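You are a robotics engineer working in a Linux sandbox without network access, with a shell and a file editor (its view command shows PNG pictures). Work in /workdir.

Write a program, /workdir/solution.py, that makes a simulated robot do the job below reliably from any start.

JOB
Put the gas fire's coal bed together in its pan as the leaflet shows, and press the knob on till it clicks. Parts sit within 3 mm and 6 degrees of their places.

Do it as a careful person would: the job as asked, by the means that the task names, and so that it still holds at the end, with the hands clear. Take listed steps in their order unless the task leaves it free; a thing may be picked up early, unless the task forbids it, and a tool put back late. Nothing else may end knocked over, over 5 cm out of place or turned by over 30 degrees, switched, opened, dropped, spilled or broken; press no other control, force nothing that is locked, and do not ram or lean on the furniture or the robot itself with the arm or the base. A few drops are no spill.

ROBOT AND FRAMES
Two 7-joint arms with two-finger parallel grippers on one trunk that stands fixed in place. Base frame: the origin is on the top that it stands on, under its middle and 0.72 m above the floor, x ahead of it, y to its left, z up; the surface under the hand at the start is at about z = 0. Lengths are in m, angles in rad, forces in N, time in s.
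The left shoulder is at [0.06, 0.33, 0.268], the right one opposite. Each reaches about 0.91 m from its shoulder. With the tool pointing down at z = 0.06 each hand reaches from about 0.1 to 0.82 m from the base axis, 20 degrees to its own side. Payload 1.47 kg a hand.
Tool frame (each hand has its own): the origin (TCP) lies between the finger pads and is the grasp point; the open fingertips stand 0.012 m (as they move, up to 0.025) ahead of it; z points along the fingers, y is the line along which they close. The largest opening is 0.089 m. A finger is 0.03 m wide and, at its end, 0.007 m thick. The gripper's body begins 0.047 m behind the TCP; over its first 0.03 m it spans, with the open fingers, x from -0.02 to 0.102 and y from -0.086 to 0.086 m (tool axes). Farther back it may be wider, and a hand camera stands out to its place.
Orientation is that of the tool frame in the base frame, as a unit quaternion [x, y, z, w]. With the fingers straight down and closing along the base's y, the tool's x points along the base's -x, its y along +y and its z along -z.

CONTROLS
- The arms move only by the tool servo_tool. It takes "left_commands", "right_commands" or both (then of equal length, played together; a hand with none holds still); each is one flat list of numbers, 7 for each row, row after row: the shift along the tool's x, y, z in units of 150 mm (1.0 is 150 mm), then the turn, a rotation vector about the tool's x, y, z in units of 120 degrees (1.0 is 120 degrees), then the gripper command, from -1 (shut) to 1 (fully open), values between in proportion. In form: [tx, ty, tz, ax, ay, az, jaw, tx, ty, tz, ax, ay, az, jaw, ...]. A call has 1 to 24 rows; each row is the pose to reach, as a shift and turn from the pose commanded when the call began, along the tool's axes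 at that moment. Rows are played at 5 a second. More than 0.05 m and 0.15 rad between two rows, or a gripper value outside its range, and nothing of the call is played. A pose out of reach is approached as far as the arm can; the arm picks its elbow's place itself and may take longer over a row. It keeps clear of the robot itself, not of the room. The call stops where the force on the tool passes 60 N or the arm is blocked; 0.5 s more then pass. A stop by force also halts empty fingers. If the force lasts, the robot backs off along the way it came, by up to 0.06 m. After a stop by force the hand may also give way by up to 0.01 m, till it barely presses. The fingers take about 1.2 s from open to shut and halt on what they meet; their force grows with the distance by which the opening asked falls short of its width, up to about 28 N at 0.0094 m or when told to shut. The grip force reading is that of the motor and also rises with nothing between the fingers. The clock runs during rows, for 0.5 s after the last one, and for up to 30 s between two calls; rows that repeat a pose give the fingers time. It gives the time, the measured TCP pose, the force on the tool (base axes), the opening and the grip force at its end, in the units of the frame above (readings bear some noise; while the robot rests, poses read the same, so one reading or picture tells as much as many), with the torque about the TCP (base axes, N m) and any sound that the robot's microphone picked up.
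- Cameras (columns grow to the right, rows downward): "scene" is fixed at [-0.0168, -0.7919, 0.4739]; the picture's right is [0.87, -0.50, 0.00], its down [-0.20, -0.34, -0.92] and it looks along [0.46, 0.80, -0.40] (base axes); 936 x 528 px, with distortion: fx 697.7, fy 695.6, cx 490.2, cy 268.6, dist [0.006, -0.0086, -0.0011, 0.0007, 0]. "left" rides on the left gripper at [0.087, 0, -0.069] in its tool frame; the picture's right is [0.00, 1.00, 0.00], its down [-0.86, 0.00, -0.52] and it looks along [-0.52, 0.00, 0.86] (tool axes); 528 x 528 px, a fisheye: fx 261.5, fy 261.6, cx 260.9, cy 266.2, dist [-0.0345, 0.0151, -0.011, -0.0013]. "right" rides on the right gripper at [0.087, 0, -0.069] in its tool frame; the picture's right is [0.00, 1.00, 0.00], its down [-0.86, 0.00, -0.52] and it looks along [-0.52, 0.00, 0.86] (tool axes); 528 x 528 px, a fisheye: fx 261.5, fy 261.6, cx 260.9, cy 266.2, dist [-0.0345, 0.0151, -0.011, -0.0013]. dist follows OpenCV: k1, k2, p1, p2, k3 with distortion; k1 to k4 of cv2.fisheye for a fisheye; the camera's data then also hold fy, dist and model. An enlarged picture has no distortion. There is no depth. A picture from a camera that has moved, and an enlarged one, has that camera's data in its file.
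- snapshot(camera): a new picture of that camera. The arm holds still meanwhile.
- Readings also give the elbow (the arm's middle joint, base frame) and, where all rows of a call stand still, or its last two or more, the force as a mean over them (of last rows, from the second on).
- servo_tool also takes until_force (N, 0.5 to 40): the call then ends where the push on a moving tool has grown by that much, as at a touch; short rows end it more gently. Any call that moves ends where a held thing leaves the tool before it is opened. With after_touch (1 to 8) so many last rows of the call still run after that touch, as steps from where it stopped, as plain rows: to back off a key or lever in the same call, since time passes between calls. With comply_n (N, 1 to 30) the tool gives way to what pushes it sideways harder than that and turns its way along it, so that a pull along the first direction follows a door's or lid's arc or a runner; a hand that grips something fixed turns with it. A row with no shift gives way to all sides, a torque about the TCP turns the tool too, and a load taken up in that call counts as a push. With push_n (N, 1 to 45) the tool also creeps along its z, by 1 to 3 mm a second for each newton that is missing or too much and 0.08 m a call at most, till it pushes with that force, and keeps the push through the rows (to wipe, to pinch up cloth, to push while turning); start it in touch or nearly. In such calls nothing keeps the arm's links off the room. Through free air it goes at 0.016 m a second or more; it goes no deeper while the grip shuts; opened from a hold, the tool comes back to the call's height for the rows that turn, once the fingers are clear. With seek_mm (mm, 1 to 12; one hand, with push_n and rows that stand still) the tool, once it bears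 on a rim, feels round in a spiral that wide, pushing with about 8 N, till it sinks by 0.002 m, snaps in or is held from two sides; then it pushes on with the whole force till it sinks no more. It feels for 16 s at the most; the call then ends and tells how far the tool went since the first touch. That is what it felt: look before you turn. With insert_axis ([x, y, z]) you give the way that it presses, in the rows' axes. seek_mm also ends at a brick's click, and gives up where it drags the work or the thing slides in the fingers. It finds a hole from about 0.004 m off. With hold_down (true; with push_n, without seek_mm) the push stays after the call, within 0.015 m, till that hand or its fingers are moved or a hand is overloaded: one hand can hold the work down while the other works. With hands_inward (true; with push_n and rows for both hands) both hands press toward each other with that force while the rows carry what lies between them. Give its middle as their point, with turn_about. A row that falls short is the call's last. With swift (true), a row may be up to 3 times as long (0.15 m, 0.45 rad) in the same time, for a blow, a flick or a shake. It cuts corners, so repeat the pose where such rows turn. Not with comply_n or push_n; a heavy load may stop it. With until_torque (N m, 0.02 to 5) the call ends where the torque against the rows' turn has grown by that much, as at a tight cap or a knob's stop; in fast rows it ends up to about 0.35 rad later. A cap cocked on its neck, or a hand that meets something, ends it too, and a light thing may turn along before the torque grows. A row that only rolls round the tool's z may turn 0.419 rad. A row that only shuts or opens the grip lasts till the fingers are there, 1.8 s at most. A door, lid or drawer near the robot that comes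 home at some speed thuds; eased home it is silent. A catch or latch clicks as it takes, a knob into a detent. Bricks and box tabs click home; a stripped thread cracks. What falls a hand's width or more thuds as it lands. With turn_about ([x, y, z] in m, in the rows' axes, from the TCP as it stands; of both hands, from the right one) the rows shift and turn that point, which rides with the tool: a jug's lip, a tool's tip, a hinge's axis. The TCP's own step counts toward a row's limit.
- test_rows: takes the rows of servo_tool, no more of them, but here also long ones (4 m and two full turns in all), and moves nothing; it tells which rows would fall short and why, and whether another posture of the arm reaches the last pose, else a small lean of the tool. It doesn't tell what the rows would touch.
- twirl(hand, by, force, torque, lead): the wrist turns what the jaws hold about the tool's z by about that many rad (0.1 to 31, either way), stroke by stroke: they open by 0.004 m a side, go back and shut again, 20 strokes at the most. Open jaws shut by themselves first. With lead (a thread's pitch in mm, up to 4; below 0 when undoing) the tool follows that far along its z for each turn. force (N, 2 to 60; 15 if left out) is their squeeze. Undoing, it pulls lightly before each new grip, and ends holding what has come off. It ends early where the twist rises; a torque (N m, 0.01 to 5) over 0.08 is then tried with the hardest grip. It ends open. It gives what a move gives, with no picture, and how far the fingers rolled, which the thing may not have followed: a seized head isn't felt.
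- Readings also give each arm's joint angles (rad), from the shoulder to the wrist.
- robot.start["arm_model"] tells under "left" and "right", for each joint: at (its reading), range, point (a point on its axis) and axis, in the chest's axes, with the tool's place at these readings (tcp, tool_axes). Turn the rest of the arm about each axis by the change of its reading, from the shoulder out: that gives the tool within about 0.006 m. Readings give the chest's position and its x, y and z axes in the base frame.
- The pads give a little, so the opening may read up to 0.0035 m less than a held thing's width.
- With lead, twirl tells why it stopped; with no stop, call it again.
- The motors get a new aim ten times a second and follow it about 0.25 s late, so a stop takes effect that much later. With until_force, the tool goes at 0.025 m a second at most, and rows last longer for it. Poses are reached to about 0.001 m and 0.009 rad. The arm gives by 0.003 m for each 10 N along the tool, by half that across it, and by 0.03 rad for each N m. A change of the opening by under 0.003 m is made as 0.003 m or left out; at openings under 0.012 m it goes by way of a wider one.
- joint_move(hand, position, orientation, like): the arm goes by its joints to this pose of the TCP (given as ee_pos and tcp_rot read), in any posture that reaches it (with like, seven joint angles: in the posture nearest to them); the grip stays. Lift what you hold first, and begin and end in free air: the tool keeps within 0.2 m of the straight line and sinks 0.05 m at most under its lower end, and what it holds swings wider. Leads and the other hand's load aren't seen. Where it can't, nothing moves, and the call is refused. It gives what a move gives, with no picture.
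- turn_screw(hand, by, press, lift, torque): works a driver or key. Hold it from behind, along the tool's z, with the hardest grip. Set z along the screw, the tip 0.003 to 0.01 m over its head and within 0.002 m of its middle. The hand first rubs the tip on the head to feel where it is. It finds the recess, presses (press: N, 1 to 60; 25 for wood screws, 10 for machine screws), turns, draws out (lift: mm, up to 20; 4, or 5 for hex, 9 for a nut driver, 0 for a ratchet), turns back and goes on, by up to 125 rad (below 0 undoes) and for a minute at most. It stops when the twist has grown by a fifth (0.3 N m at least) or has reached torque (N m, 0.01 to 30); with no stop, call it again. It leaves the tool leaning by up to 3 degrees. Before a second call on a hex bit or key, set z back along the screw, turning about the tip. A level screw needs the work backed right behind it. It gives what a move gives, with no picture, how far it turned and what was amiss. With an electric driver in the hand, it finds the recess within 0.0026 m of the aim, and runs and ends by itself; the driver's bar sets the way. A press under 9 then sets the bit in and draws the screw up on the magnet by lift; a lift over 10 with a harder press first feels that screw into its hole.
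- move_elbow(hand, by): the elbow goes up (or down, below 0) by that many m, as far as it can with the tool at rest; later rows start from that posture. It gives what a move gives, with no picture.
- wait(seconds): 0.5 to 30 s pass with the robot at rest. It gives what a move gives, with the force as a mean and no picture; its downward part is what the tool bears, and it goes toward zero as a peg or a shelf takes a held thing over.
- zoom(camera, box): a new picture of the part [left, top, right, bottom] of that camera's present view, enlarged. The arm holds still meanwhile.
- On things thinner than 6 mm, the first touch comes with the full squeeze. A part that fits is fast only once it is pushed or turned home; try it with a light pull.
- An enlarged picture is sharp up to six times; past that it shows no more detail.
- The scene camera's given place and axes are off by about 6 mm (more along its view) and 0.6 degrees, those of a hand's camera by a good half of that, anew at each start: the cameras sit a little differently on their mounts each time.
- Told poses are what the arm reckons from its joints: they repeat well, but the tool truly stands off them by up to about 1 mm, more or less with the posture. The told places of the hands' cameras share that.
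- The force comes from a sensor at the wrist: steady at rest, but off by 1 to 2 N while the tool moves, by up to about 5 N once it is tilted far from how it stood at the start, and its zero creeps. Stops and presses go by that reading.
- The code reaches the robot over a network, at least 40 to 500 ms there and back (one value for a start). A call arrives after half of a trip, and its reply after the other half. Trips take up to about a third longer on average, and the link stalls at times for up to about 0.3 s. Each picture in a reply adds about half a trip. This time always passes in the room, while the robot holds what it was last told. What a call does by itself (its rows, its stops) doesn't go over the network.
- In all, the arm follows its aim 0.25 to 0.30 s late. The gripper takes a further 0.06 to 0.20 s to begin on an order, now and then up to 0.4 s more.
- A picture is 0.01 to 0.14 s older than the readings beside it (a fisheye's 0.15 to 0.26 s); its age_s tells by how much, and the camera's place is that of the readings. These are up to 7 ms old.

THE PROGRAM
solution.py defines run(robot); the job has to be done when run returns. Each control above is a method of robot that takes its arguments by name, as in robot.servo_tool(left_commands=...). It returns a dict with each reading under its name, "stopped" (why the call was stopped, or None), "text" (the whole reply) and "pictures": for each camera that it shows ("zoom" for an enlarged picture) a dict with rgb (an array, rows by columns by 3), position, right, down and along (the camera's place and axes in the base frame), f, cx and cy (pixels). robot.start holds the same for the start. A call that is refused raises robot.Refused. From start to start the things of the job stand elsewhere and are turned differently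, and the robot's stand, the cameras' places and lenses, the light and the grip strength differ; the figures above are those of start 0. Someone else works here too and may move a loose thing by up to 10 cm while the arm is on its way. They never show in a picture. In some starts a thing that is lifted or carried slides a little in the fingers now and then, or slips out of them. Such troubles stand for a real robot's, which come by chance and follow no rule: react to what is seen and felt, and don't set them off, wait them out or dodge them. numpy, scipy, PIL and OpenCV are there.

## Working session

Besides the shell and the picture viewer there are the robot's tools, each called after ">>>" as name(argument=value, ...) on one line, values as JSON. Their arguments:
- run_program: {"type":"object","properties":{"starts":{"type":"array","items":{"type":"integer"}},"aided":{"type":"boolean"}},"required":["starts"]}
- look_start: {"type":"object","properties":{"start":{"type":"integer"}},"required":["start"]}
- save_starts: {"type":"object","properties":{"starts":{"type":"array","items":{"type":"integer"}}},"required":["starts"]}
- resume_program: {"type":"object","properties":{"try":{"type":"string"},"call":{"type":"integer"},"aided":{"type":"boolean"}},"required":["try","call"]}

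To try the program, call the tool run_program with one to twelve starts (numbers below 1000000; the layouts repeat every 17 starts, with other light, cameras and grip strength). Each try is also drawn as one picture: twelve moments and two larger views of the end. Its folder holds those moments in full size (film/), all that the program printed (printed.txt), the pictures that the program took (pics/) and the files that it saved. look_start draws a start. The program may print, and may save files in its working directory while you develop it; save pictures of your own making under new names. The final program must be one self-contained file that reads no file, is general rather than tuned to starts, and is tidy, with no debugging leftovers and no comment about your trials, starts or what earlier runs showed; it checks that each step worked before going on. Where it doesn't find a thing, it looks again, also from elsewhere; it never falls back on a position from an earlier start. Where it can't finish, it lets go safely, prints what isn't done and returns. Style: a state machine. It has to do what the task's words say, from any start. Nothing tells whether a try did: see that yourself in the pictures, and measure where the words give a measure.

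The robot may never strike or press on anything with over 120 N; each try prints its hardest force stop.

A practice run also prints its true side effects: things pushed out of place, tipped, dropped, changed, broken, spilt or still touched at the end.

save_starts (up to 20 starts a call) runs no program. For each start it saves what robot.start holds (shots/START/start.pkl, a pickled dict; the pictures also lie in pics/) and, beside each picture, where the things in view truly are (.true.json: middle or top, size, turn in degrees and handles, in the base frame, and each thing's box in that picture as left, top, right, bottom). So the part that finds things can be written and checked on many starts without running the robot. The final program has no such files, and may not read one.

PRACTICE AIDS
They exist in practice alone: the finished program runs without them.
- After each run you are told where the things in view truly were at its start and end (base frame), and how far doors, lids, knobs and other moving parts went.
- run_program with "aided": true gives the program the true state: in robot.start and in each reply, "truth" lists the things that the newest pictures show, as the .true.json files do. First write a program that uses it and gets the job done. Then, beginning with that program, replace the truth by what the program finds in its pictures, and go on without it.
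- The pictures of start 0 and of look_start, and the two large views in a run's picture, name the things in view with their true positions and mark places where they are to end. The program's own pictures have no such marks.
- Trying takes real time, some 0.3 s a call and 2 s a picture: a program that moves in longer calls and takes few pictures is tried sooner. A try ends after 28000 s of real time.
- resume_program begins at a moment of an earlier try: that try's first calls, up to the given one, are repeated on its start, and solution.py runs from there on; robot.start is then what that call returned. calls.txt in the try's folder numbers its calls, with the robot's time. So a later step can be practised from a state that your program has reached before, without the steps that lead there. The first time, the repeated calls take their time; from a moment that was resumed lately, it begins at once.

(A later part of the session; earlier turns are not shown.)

>>> run_program(starts=[170,171,172,173,174,175,176,177,178,179], aided=true)

```text
start 170: the program ran to its end; ended at 1136 s after 599 calls; force stops 0; side effects: none; picture: runs/038_start170/film.png
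truly, at the start (base frame, m): burner pan middle [0.352, 0.175, 0.029], turned -90.0 degrees; burner plaque middle [0.28, 0.391, 0.013], turned 5.0 degrees; coal support middle [0.326, 0.517, 0.025], turned 1.0 degrees; moulded coal middle [0.554, 0.003, 0.021], turned -82.0 degrees; moulded coal middle [0.515, -0.075, 0.021], turned 14.0 degrees; moulded coal middle [0.612, -0.206, 0.021], turned 86.0 degrees; side cheek middle [0.28, -0.318, 0.058], turned -66.0 degrees; side cheek middle [0.304, -0.373, 0.058], turned -66.0 degrees; brass fret middle [0.405, -0.153, 0.044], turned -83.0 degrees; valve knob middle [0.161, 0.267, 0.011], turned -156.0 degrees; fret stand middle [0.405, -0.153, 0.011], turned -83.0 degrees; gas fire leaflet middle [0.576, 0.269, 0.132], turned -81.0 degrees; cheek rack middle [0.292, -0.346, 0.011], turned -66.0 degrees
truly, at the end (base frame, m): burner pan middle [0.352, 0.175, 0.029], turned -90.0 degrees; burner plaque middle [0.334, 0.145, 0.037], turned -90.0 degrees; coal support middle [0.394, 0.144, 0.049], turned -90.0 degrees; moulded coal middle [0.395, 0.207, 0.087], turned -89.0 degrees; moulded coal middle [0.395, 0.145, 0.087], turned -88.0 degrees; moulded coal middle [0.394, 0.08, 0.087], turned -90.0 degrees; side cheek middle [0.368, 0.267, 0.068], turned -90.0 degrees; side cheek middle [0.367, 0.023, 0.068], turned -90.0 degrees; brass fret middle [0.285, 0.145, 0.054], turned -90.0 degrees; valve knob middle [0.308, 0.323, 0.055], turned -72.0 degrees; verandah post middle [0.282, 0.758, 0.079], turned -82.0 degrees; short pine tree middle [0.358, 0.753, 0.075], turned -82.0 degrees; cedar slat middle [0.4, -0.709, 0.076], turned -82.0 degrees; cedar slat middle [0.445, -0.703, 0.076], turned -82.0 degrees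; fretwork beam middle [0.208, 0.819, 0.03], turned -82.0 degrees; cedar slat middle [0.489, -0.698, 0.076], turned -82.0 degrees
The coal bed is laid and the knob has clicked on.

start 171: the program ran to its end; ended at 1171 s after 740 calls; force stops 0; side effects: none; picture: runs/038_start171/film.png
truly, at the start (base frame, m): burner pan middle [0.394, 0.24, 0.021], turned -96.0 degrees; burner plaque middle [0.462, 0.488, 0.005], turned -4.0 degrees; coal support middle [0.416, 0.583, 0.017], turned -17.0 degrees; moulded coal middle [0.486, -0.014, 0.013], turned -101.0 degrees; moulded coal middle [0.464, -0.09, 0.013], turned -9.0 degrees; moulded coal middle [0.474, -0.184, 0.013], turned 65.0 degrees; side cheek middle [0.161, -0.084, 0.05], turned -122.0 degrees; side cheek middle [0.129, -0.135, 0.05], turned -122.0 degrees; brass fret middle [0.387, -0.089, 0.036], turned -100.0 degrees; valve knob middle [0.197, 0.348, 0.003], turned 150.0 degrees; gas fire leaflet middle [0.66, 0.131, 0.124], turned -100.0 degrees; fret stand middle [0.387, -0.089, 0.003], turned -100.0 degrees
truly, at the end (base frame, m): burner pan middle [0.394, 0.24, 0.021], turned -96.0 degrees; burner plaque middle [0.374, 0.212, 0.029], turned -96.0 degrees; coal support middle [0.433, 0.206, 0.041], turned -96.0 degrees; moulded coal middle [0.433, 0.206, 0.079], turned -96.0 degrees; moulded coal middle [0.44, 0.269, 0.079], turned -95.0 degrees; moulded coal middle [0.427, 0.141, 0.079], turned -94.0 degrees; side cheek middle [0.419, 0.33, 0.06], turned -96.0 degrees; side cheek middle [0.395, 0.088, 0.06], turned -96.0 degrees; brass fret middle [0.325, 0.217, 0.046], turned -96.0 degrees; valve knob middle [0.364, 0.392, 0.047], turned -97.0 degrees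; cedar slat middle [0.237, -0.618, 0.069], turned -99.0 degrees; cedar slat middle [0.281, -0.625, 0.069], turned -99.0 degrees; cedar slat middle [0.326, -0.632, 0.069], turned -99.0 degrees; cedar slat middle [0.37, -0.639, 0.069], turned -99.0 degrees; cedar slat middle [0.415, -0.646, 0.069], turned -99.0 degrees; slat rack middle [0.326, -0.632, 0.006], turned -99.0 degrees
The coal bed is laid and the knob has clicked on.

start 172: the program ran to its end; ended at 1205 s after 624 calls; force stops 0; side effects: none; picture: runs/038_start172/film.png
truly, at the start (base frame, m): burner pan middle [0.371, 0.121, 0.021], turned -81.0 degrees; burner plaque middle [0.297, 0.357, 0.005], turned 21.0 degrees; coal support middle [0.243, 0.451, 0.017], turned 13.0 degrees; moulded coal middle [0.552, -0.107, 0.013], turned -82.0 degrees; moulded coal middle [0.513, -0.193, 0.013], turned -4.0 degrees; moulded coal middle [0.57, -0.259, 0.013], turned 26.0 degrees; side cheek middle [0.251, -0.376, 0.05], turned -62.0 degrees; side cheek middle [0.279, -0.429, 0.05], turned -62.0 degrees; brass fret middle [0.43, -0.232, 0.036], turned -79.0 degrees; valve knob middle [0.198, 0.258, 0.003], turned -148.0 degrees; gas fire leaflet middle [0.591, 0.162, 0.124], turned -89.0 degrees; fret stand middle [0.43, -0.232, 0.003], turned -79.0 degrees; cheek rack middle [0.265, -0.403, 0.003], turned -62.0 degrees
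truly, at the end (base frame, m): burner pan middle [0.371, 0.122, 0.021], turned -82.0 degrees; burner plaque middle [0.359, 0.089, 0.029], turned -82.0 degrees; coal support middle [0.418, 0.098, 0.041], turned -82.0 degrees; moulded coal middle [0.409, 0.162, 0.079], turned -79.0 degrees; moulded coal middle [0.417, 0.097, 0.079], turned -83.0 degrees; moulded coal middle [0.427, 0.034, 0.079], turned -81.0 degrees; side cheek middle [0.374, 0.215, 0.06], turned -82.0 degrees; side cheek middle [0.41, -0.026, 0.06], turned -81.0 degrees; brass fret middle [0.31, 0.083, 0.046], turned -82.0 degrees; valve knob middle [0.305, 0.261, 0.047], turned -68.0 degrees; verandah post middle [0.32, 0.712, 0.071], turned -83.0 degrees; short pine tree middle [0.397, 0.706, 0.067], turned -83.0 degrees; verandah post middle [0.311, 0.781, 0.071], turned -83.0 degrees; fretwork beam middle [0.247, 0.773, 0.022], turned -83.0 degrees; cedar slat middle [0.433, -0.756, 0.069], turned -83.0 degrees; cheek rack middle [0.265, -0.403, 0.003], turned -62.0 degrees
The coal bed is laid and the knob has clicked on.

start 173: the program ran to its end; ended at 811 s after 410 calls; force stops 0; side effects: none; picture: runs/038_start173/film.png
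truly, at the start (base frame, m): burner pan middle [0.336, 0.118, 0.024], turned -97.0 degrees; burner plaque middle [0.326, 0.341, 0.008], turned -7.0 degrees; coal support middle [0.216, 0.455, 0.02], turned 6.0 degrees; moulded coal middle [0.481, -0.138, 0.016], turned -84.0 degrees; moulded coal middle [0.501, -0.218, 0.016], turned -1.0 degrees; moulded coal middle [0.517, -0.32, 0.016], turned 34.0 degrees; side cheek middle [0.204, -0.36, 0.053], turned -113.0 degrees; side cheek middle [0.18, -0.415, 0.053], turned -113.0 degrees; brass fret middle [0.343, -0.238, 0.04], turned -100.0 degrees; valve knob middle [0.214, 0.267, 0.006], turned -169.0 degrees; gas fire leaflet middle [0.598, 0.126, 0.128], turned -89.0 degrees; fret stand middle [0.343, -0.238, 0.006], turned -100.0 degrees; cheek rack middle [0.192, -0.388, 0.006], turned -113.0 degrees
truly, at the end (base frame, m): burner pan middle [0.336, 0.118, 0.024], turned -97.0 degrees; burner plaque middle [0.314, 0.09, 0.032], turned -97.0 degrees; coal support middle [0.374, 0.082, 0.044], turned -97.0 degrees; moulded coal middle [0.481, -0.138, 0.016], turned -84.0 degrees; moulded coal middle [0.501, -0.218, 0.016], turned -1.0 degrees; moulded coal middle [0.517, -0.32, 0.016], turned 34.0 degrees; side cheek middle [0.364, 0.207, 0.063], turned -98.0 degrees; side cheek middle [0.331, -0.537, 0.002], turned 149.0 degrees; brass fret middle [0.343, -0.238, 0.04], turned -100.0 degrees; valve knob middle [0.214, 0.267, 0.006], turned -169.0 degrees; cedar slat middle [0.217, -0.756, 0.072], turned -96.0 degrees; cedar slat middle [0.262, -0.76, 0.072], turned -96.0 degrees; cedar slat middle [0.306, -0.765, 0.072], turned -96.0 degrees; cedar slat middle [0.351, -0.769, 0.072], turned -96.0 degrees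; verandah post middle [0.439, 0.699, 0.074], turned -96.0 degrees; cedar slat middle [0.396, -0.774, 0.072], turned -96.0 degrees
Not finished: there is no way to take the side cheek to its place. Not in place: side cheek, brass fret, moulded coal, moulded coal, moulded coal, valve knob. The knob has not clicked on.

start 174: the program ran to its end; ended at 1334 s after 745 calls; force stops 0; side effects: none; picture: runs/038_start174/film.png
truly, at the start (base frame, m): burner pan middle [0.441, 0.219, 0.025], turned -98.0 degrees; burner plaque middle [0.335, 0.487, 0.009], turned -11.0 degrees; coal support middle [0.449, 0.573, 0.021], turned -23.0 degrees; moulded coal middle [0.46, -0.018, 0.017], turned -100.0 degrees; moulded coal middle [0.455, -0.082, 0.017], turned -8.0 degrees; moulded coal middle [0.596, -0.106, 0.017], turned 44.0 degrees; side cheek middle [0.172, -0.07, 0.054], turned -84.0 degrees; side cheek middle [0.178, -0.13, 0.054], turned -84.0 degrees; brass fret middle [0.371, -0.114, 0.041], turned -98.0 degrees; valve knob middle [0.264, 0.323, 0.007], turned 137.0 degrees; fret stand middle [0.371, -0.114, 0.007], turned -98.0 degrees; gas fire leaflet middle [0.661, 0.227, 0.129], turned -97.0 degrees; cheek rack middle [0.175, -0.1, 0.007], turned -84.0 degrees
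truly, at the end (base frame, m): burner pan middle [0.44, 0.219, 0.025], turned -98.0 degrees; burner plaque middle [0.418, 0.192, 0.033], turned -98.0 degrees; coal support middle [0.477, 0.184, 0.045], turned -99.0 degrees; moulded coal middle [0.487, 0.247, 0.083], turned -96.0 degrees; moulded coal middle [0.476, 0.184, 0.083], turned -99.0 degrees; moulded coal middle [0.467, 0.121, 0.083], turned -99.0 degrees; side cheek middle [0.469, 0.307, 0.064], turned -98.0 degrees; side cheek middle [0.434, 0.067, 0.064], turned -98.0 degrees; brass fret middle [0.37, 0.199, 0.051], turned -98.0 degrees; valve knob middle [0.417, 0.372, 0.051], turned 100.0 degrees; cedar slat middle [0.224, -0.643, 0.073], turned -99.0 degrees; cedar slat middle [0.269, -0.65, 0.073], turned -99.0 degrees; cedar slat middle [0.313, -0.657, 0.073], turned -99.0 degrees; cedar slat middle [0.358, -0.664, 0.073], turned -99.0 degrees; cedar slat middle [0.402, -0.67, 0.073], turned -99.0 degrees; slat rack middle [0.313, -0.657, 0.01], turned -99.0 degrees
The coal bed is laid and the knob has clicked on.

start 175: the program ran to its end; ended at 1874 s after 1106 calls; force stops 0; side effects: none; picture: runs/038_start175/film.png
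truly, at the start (base frame, m): burner pan middle [0.426, -0.137, 0.02], turned -89.0 degrees; burner plaque middle [0.312, 0.112, 0.004], turned -9.0 degrees; coal support middle [0.253, 0.221, 0.016], turned -22.0 degrees; moulded coal middle [0.536, -0.374, 0.012], turned -83.0 degrees; moulded coal middle [0.465, -0.432, 0.012], turned -6.0 degrees; moulded coal middle [0.484, -0.534, 0.012], turned 27.0 degrees; side cheek middle [0.226, -0.52, 0.049], turned -86.0 degrees; side cheek middle [0.231, -0.58, 0.049], turned -86.0 degrees; brass fret middle [0.366, -0.482, 0.035], turned -96.0 degrees; valve knob middle [0.219, 0.0, 0.002], turned -167.0 degrees; gas fire leaflet middle [0.647, -0.104, 0.123], turned -94.0 degrees; fret stand middle [0.366, -0.482, 0.002], turned -96.0 degrees; cheek rack middle [0.228, -0.55, 0.002], turned -86.0 degrees
truly, at the end (base frame, m): burner pan middle [0.427, -0.139, 0.02], turned -89.0 degrees; burner plaque middle [0.409, -0.169, 0.028], turned -89.0 degrees; coal support middle [0.469, -0.167, 0.04], turned -89.0 degrees; moulded coal middle [0.47, -0.232, 0.078], turned -88.0 degrees; moulded coal middle [0.469, -0.168, 0.078], turned -92.0 degrees; moulded coal middle [0.467, -0.103, 0.078], turned -88.0 degrees; side cheek middle [0.441, -0.047, 0.059], turned -89.0 degrees; side cheek middle [0.447, -0.291, 0.059], turned -89.0 degrees; brass fret middle [0.361, -0.171, 0.045], turned -89.0 degrees; valve knob middle [0.378, 0.008, 0.046], turned 179.0 degrees; cheek rack middle [0.228, -0.55, 0.002], turned -86.0 degrees; fretwork beam middle [0.382, 0.542, 0.021], turned -94.0 degrees; verandah post middle [0.447, 0.538, 0.07], turned -94.0 degrees; verandah post middle [0.443, 0.468, 0.07], turned -94.0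 degrees; fret stand middle [0.386, -0.54, 0.002], turned -111.0 degrees; post rack middle [0.457, 0.537, 0.004], turned -94.0 degrees
The coal bed is laid and the knob has clicked on.

start 176: the program ran to its end; ended at 1241 s after 698 calls; force stops 0; side effects: none; picture: runs/038_start176/film.png
truly, at the start (base frame, m): burner pan middle [0.37, 0.088, 0.022], turned -96.0 degrees; burner plaque middle [0.344, 0.308, 0.006], turned -3.0 degrees; coal support middle [0.242, 0.411, 0.018], turned 18.0 degrees; moulded coal middle [0.535, -0.18, 0.015], turned -111.0 degrees; moulded coal middle [0.456, -0.177, 0.015], turned -13.0 degrees; moulded coal middle [0.463, -0.274, 0.015], turned 23.0 degrees; side cheek middle [0.235, -0.418, 0.051], turned -118.0 degrees; side cheek middle [0.206, -0.471, 0.051], turned -118.0 degrees; brass fret middle [0.373, -0.275, 0.038], turned -90.0 degrees; valve knob middle [0.133, 0.161, 0.004], turned 169.0 degrees; fret stand middle [0.373, -0.275, 0.004], turned -90.0 degrees; gas fire leaflet middle [0.64, 0.08, 0.126], turned -92.0 degrees; cheek rack middle [0.221, -0.444, 0.004], turned -118.0 degrees
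truly, at the end (base frame, m): burner pan middle [0.37, 0.088, 0.022], turned -96.0 degrees; burner plaque middle [0.35, 0.06, 0.03], turned -96.0 degrees; coal support middle [0.408, 0.055, 0.042], turned -96.0 degrees; moulded coal middle [0.415, 0.118, 0.081], turned -98.0 degrees; moulded coal middle [0.408, 0.055, 0.081], turned -95.0 degrees; moulded coal middle [0.401, -0.008, 0.081], turned -95.0 degrees; side cheek middle [0.395, 0.178, 0.061], turned -96.0 degrees; side cheek middle [0.371, -0.065, 0.061], turned -96.0 degrees; brass fret middle [0.301, 0.065, 0.048], turned -96.0 degrees; valve knob middle [0.341, 0.24, 0.048], turned -87.0 degrees; verandah post middle [0.418, 0.66, 0.072], turned -92.0 degrees; cedar slat middle [0.294, -0.806, 0.07], turned -92.0 degrees; cheek rack middle [0.221, -0.444, 0.004], turned -118.0 degrees; fretwork beam middle [0.356, 0.732, 0.023], turned -92.0 degrees; cedar slat middle [0.339, -0.808, 0.07], turned -92.0 degrees; short pine tree middle [0.493, 0.643, 0.069], turned -92.0 degrees
The coal bed is laid and the knob has clicked on.

start 177: the program ran to its end; ended at 4830 s after 2757 calls; force stops 0; side effects: none; picture: runs/038_start177/film.png
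truly, at the start (base frame, m): burner pan middle [0.355, 0.042, 0.029], turned -96.0 degrees; burner plaque middle [0.344, 0.278, 0.013], turned -6.0 degrees; coal support middle [0.371, 0.398, 0.025], turned -4.0 degrees; moulded coal middle [0.459, -0.227, 0.021], turned -98.0 degrees; moulded coal middle [0.543, -0.255, 0.021], turned -61.0 degrees; moulded coal middle [0.47, -0.412, 0.021], turned 70.0 degrees; side cheek middle [0.188, -0.396, 0.058], turned -101.0 degrees; side cheek middle [0.176, -0.455, 0.058], turned -101.0 degrees; brass fret middle [0.357, -0.278, 0.044], turned -96.0 degrees; valve knob middle [0.169, 0.119, 0.011], turned 143.0 degrees; gas fire leaflet middle [0.605, 0.027, 0.132], turned -89.0 degrees; fret stand middle [0.357, -0.278, 0.011], turned -96.0 degrees; cheek rack middle [0.182, -0.426, 0.011], turned -101.0 degrees
truly, at the end (base frame, m): burner pan middle [0.355, 0.042, 0.029], turned -96.0 degrees; burner plaque middle [0.334, 0.013, 0.037], turned -96.0 degrees; coal support middle [0.394, 0.007, 0.049], turned -96.0 degrees; moulded coal middle [0.459, -0.227, 0.021], turned -98.0 degrees; moulded coal middle [0.543, -0.255, 0.021], turned -61.0 degrees; moulded coal middle [0.47, -0.412, 0.021], turned 70.0 degrees; side cheek middle [0.381, 0.131, 0.068], turned -96.0 degrees; side cheek middle [0.027, -0.124, 0.007], turned -9.0 degrees; brass fret middle [0.311, 0.379, 0.036], turned -180.0 degrees; valve knob middle [0.169, 0.119, 0.011], turned 143.0 degrees; cedar slat middle [0.217, -0.824, 0.076], turned -97.0 degrees; cedar slat middle [0.262, -0.829, 0.076], turned -97.0 degrees; cheek rack middle [0.182, -0.426, 0.011], turned -101.0 degrees; verandah post middle [0.475, 0.625, 0.079], turned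 -97.0 degrees; cedar slat middle [0.306, -0.835, 0.076], turned -97.0 degrees; fretwork beam middle [0.42, 0.703, 0.03], turned -97.0 degrees
Not finished: there is no way to take the side cheek to its place. Not in place: side cheek, brass fret, moulded coal, moulded coal, moulded coal, valve knob. The knob has not clicked on.

start 178: the program ran to its end; ended at 1256 s after 712 calls; force stops 16, the hardest at 105 N; side effects: none; picture: runs/038_start178/film.png
truly, at the start (base frame, m): burner pan middle [0.367, 0.107, 0.025], turned -79.0 degrees; burner plaque middle [0.328, 0.331, 0.009], turned 5.0 degrees; coal support middle [0.278, 0.42, 0.021], turned 23.0 degrees; moulded coal middle [0.472, -0.107, 0.017], turned -79.0 degrees; moulded coal middle [0.471, -0.18, 0.017], turned -14.0 degrees; moulded coal middle [0.554, -0.308, 0.017], turned 84.0 degrees; side cheek middle [0.237, -0.281, 0.054], turned -102.0 degrees; side cheek middle [0.225, -0.339, 0.054], turned -102.0 degrees; brass fret middle [0.393, -0.221, 0.04], turned -88.0 degrees; valve knob middle [0.096, 0.172, 0.007], turned 161.0 degrees; fret stand middle [0.393, -0.221, 0.007], turned -88.0 degrees; gas fire leaflet middle [0.595, 0.045, 0.128], turned -82.0 degrees; cheek rack middle [0.231, -0.31, 0.007], turned -102.0 degrees
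truly, at the end (base frame, m): burner pan middle [0.367, 0.107, 0.025], turned -79.0 degrees; burner plaque middle [0.355, 0.074, 0.033], turned -79.0 degrees; coal support middle [0.414, 0.085, 0.045], turned -79.0 degrees; moulded coal middle [0.401, 0.148, 0.083], turned -78.0 degrees; moulded coal middle [0.735, -0.216, 0.017], turned -65.0 degrees; moulded coal middle [0.415, 0.084, 0.083], turned -78.0 degrees; side cheek middle [0.365, 0.2, 0.064], turned -79.0 degrees; side cheek middle [0.412, -0.039, 0.064], turned -79.0 degrees; brass fret middle [0.308, 0.064, 0.05], turned -79.0 degrees; valve knob middle [0.096, 0.172, 0.007], turned 161.0 degrees; verandah post middle [0.28, 0.684, 0.075], turned -83.0 degrees; short pine tree middle [0.357, 0.679, 0.071], turned -83.0 degrees; verandah post middle [0.271, 0.754, 0.075], turned -83.0 degrees; fretwork beam middle [0.207, 0.745, 0.026], turned -83.0 degrees; cedar slat middle [0.397, -0.783, 0.072], turned -83.0 degrees; post rack middle [0.281, 0.755, 0.009], turned -83.0 degrees
Not finished: the moulded coal would not go into its place. Not in place: moulded coal, valve knob. The knob has not clicked on.

start 179: the program ran to its end; ended at 1436 s after 880 calls; force stops 0; side effects: none; picture: runs/038_start179/film.png
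truly, at the start (base frame, m): burner pan middle [0.295, 0.32, 0.027], turned -66.0 degrees; burner plaque middle [0.164, 0.521, 0.011], turned 13.0 degrees; coal support middle [0.091, 0.615, 0.023], turned -12.0 degrees; moulded coal middle [0.422, 0.108, 0.019], turned -66.0 degrees; moulded coal middle [0.452, 0.021, 0.019], turned -12.0 degrees; moulded coal middle [0.542, -0.074, 0.019], turned 100.0 degrees; side cheek middle [0.144, -0.073, 0.056], turned -97.0 degrees; side cheek middle [0.137, -0.133, 0.056], turned -97.0 degrees; brass fret middle [0.361, -0.019, 0.042], turned -70.0 degrees; valve knob middle [0.111, 0.416, 0.009], turned -153.0 degrees; verandah post middle [0.166, 0.885, 0.077], turned -77.0 degrees; fret stand middle [0.361, -0.019, 0.009], turned -70.0 degrees; short pine tree middle [0.242, 0.887, 0.073], turned -77.0 degrees; verandah post middle [0.15, 0.954, 0.077], turned -77.0 degrees; fretwork beam middle [0.087, 0.939, 0.028], turned -77.0 degrees; post rack middle [0.16, 0.956, 0.011], turned -77.0 degrees
truly, at the end (base frame, m): burner pan middle [0.295, 0.32, 0.027], turned -66.0 degrees; burner plaque middle [0.292, 0.285, 0.035], turned -66.0 degrees; coal support middle [0.346, 0.31, 0.047], turned -66.0 degrees; moulded coal middle [0.32, 0.368, 0.085], turned -67.0 degrees; moulded coal middle [0.346, 0.309, 0.085], turned -63.0 degrees; moulded coal middle [0.372, 0.252, 0.085], turned -64.0 degrees; side cheek middle [0.273, 0.41, 0.066], turned -66.0 degrees; side cheek middle [0.372, 0.188, 0.066], turned -66.0 degrees; brass fret middle [0.247, 0.265, 0.052], turned -66.0 degrees; valve knob middle [0.194, 0.437, 0.053], turned -38.0 degrees; cedar slat middle [0.416, -0.565, 0.074], turned -77.0 degrees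; cedar slat middle [0.459, -0.555, 0.074], turned -77.0 degrees; cedar slat middle [0.503, -0.545, 0.074], turned -77.0 degrees; short pine tree middle [0.242, 0.887, 0.073], turned -77.0 degrees; verandah post middle [0.166, 0.885, 0.077], turned -77.0 degrees; cedar slat middle [0.547, -0.535, 0.074], turned -77.0 degrees
The coal bed is laid and the knob has clicked on.
```

```bash
cd /workdir && ls && wc -l src/*.py && ls tries 2>/dev/null | tail -15; cat build.sh
```

```text
aided1.py
b1.txt
b2.txt
bench.py
body1.py
body2.py
body3.py
build.sh
cal1.pkl
cal1.py
cal2.py
cal3.py
cal4.py
cal5.py
coal1.py
coal2.py
coal3.py
coal4.py
coal5.py
coal_22.pkl
coal_23.pkl
coal_24.pkl
coal_25.pkl
coal_26.pkl
coal_27.pkl
coal_28.pkl
coal_29.pkl
coal_30.pkl
coal_31.pkl
coal_32.pkl
coal_33.pkl
coal_34.pkl
coal_35.pkl
coal_36.pkl
coal_37.pkl
coal_38.pkl
coal_39.pkl
coal_40.pkl
coal_41.pkl
coal_42.pkl
coal_43.pkl
coalposes.pkl
coalsil.pkl
coalv_25.pkl
coalv_26.pkl
coalv_27.pkl
coalv_28.pkl
coalv_29.pkl
coalv_30.pkl
coalv_31.pkl
coalv_32.pkl
coalv_33.pkl
col.py
dev.py
dev.txt
devlog.py
drop.py
ed.py
exp1.py
exp2.py
exp3.py
exp_coal.py
exp_head.py
explib.py
final.py
fing.py
layouts.pkl
leaf1.py
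lint.py
lsheet.py
mkresume.py
mont.py
mountR.pkl
mounts.pkl
paints.pkl
pics
plan_dev.py
reach.py
rel.pkl
rep.py
runs
sheet.py
shots
solution.py
src
src_v1
src_v2
src_v3
start0
t1.py
t10.py
t11.py
t12.py
t13.py
t14.py
t15.py
t16.py
t17.py
t18.py
t19.py
t2.py
t20.py
t21.py
t22.py
t23.py
t24.py
t25.py
t26.py
t27.py
t28.py
t29.py
t3.py
t30.py
t31.py
t32.py
t33.py
t34.py
t35.py
t36.py
t37.py
t38.py
t39.py
t4.py
t40.py
t41.py
t42.py
t43.py
t44.py
t45.py
t5.py
t6.py
t7.py
t8.py
t9.py
tab.py
v
   159 src/a_geom.py
   302 src/b_kit.py
   181 src/c_view.py
   319 src/d_find.py
   182 src/e_arm.py
   313 src/f_plan.py
   352 src/g_scene.py
   435 src/h_job.py
     4 src/i_run.py
  2247 total
cd /workdir; cat src/[a-h]_*.py devlog.py $1 > solution.py; cat src/[a-i]_*.py > final.py; python lint.py final.py; python -c "import solution"
```

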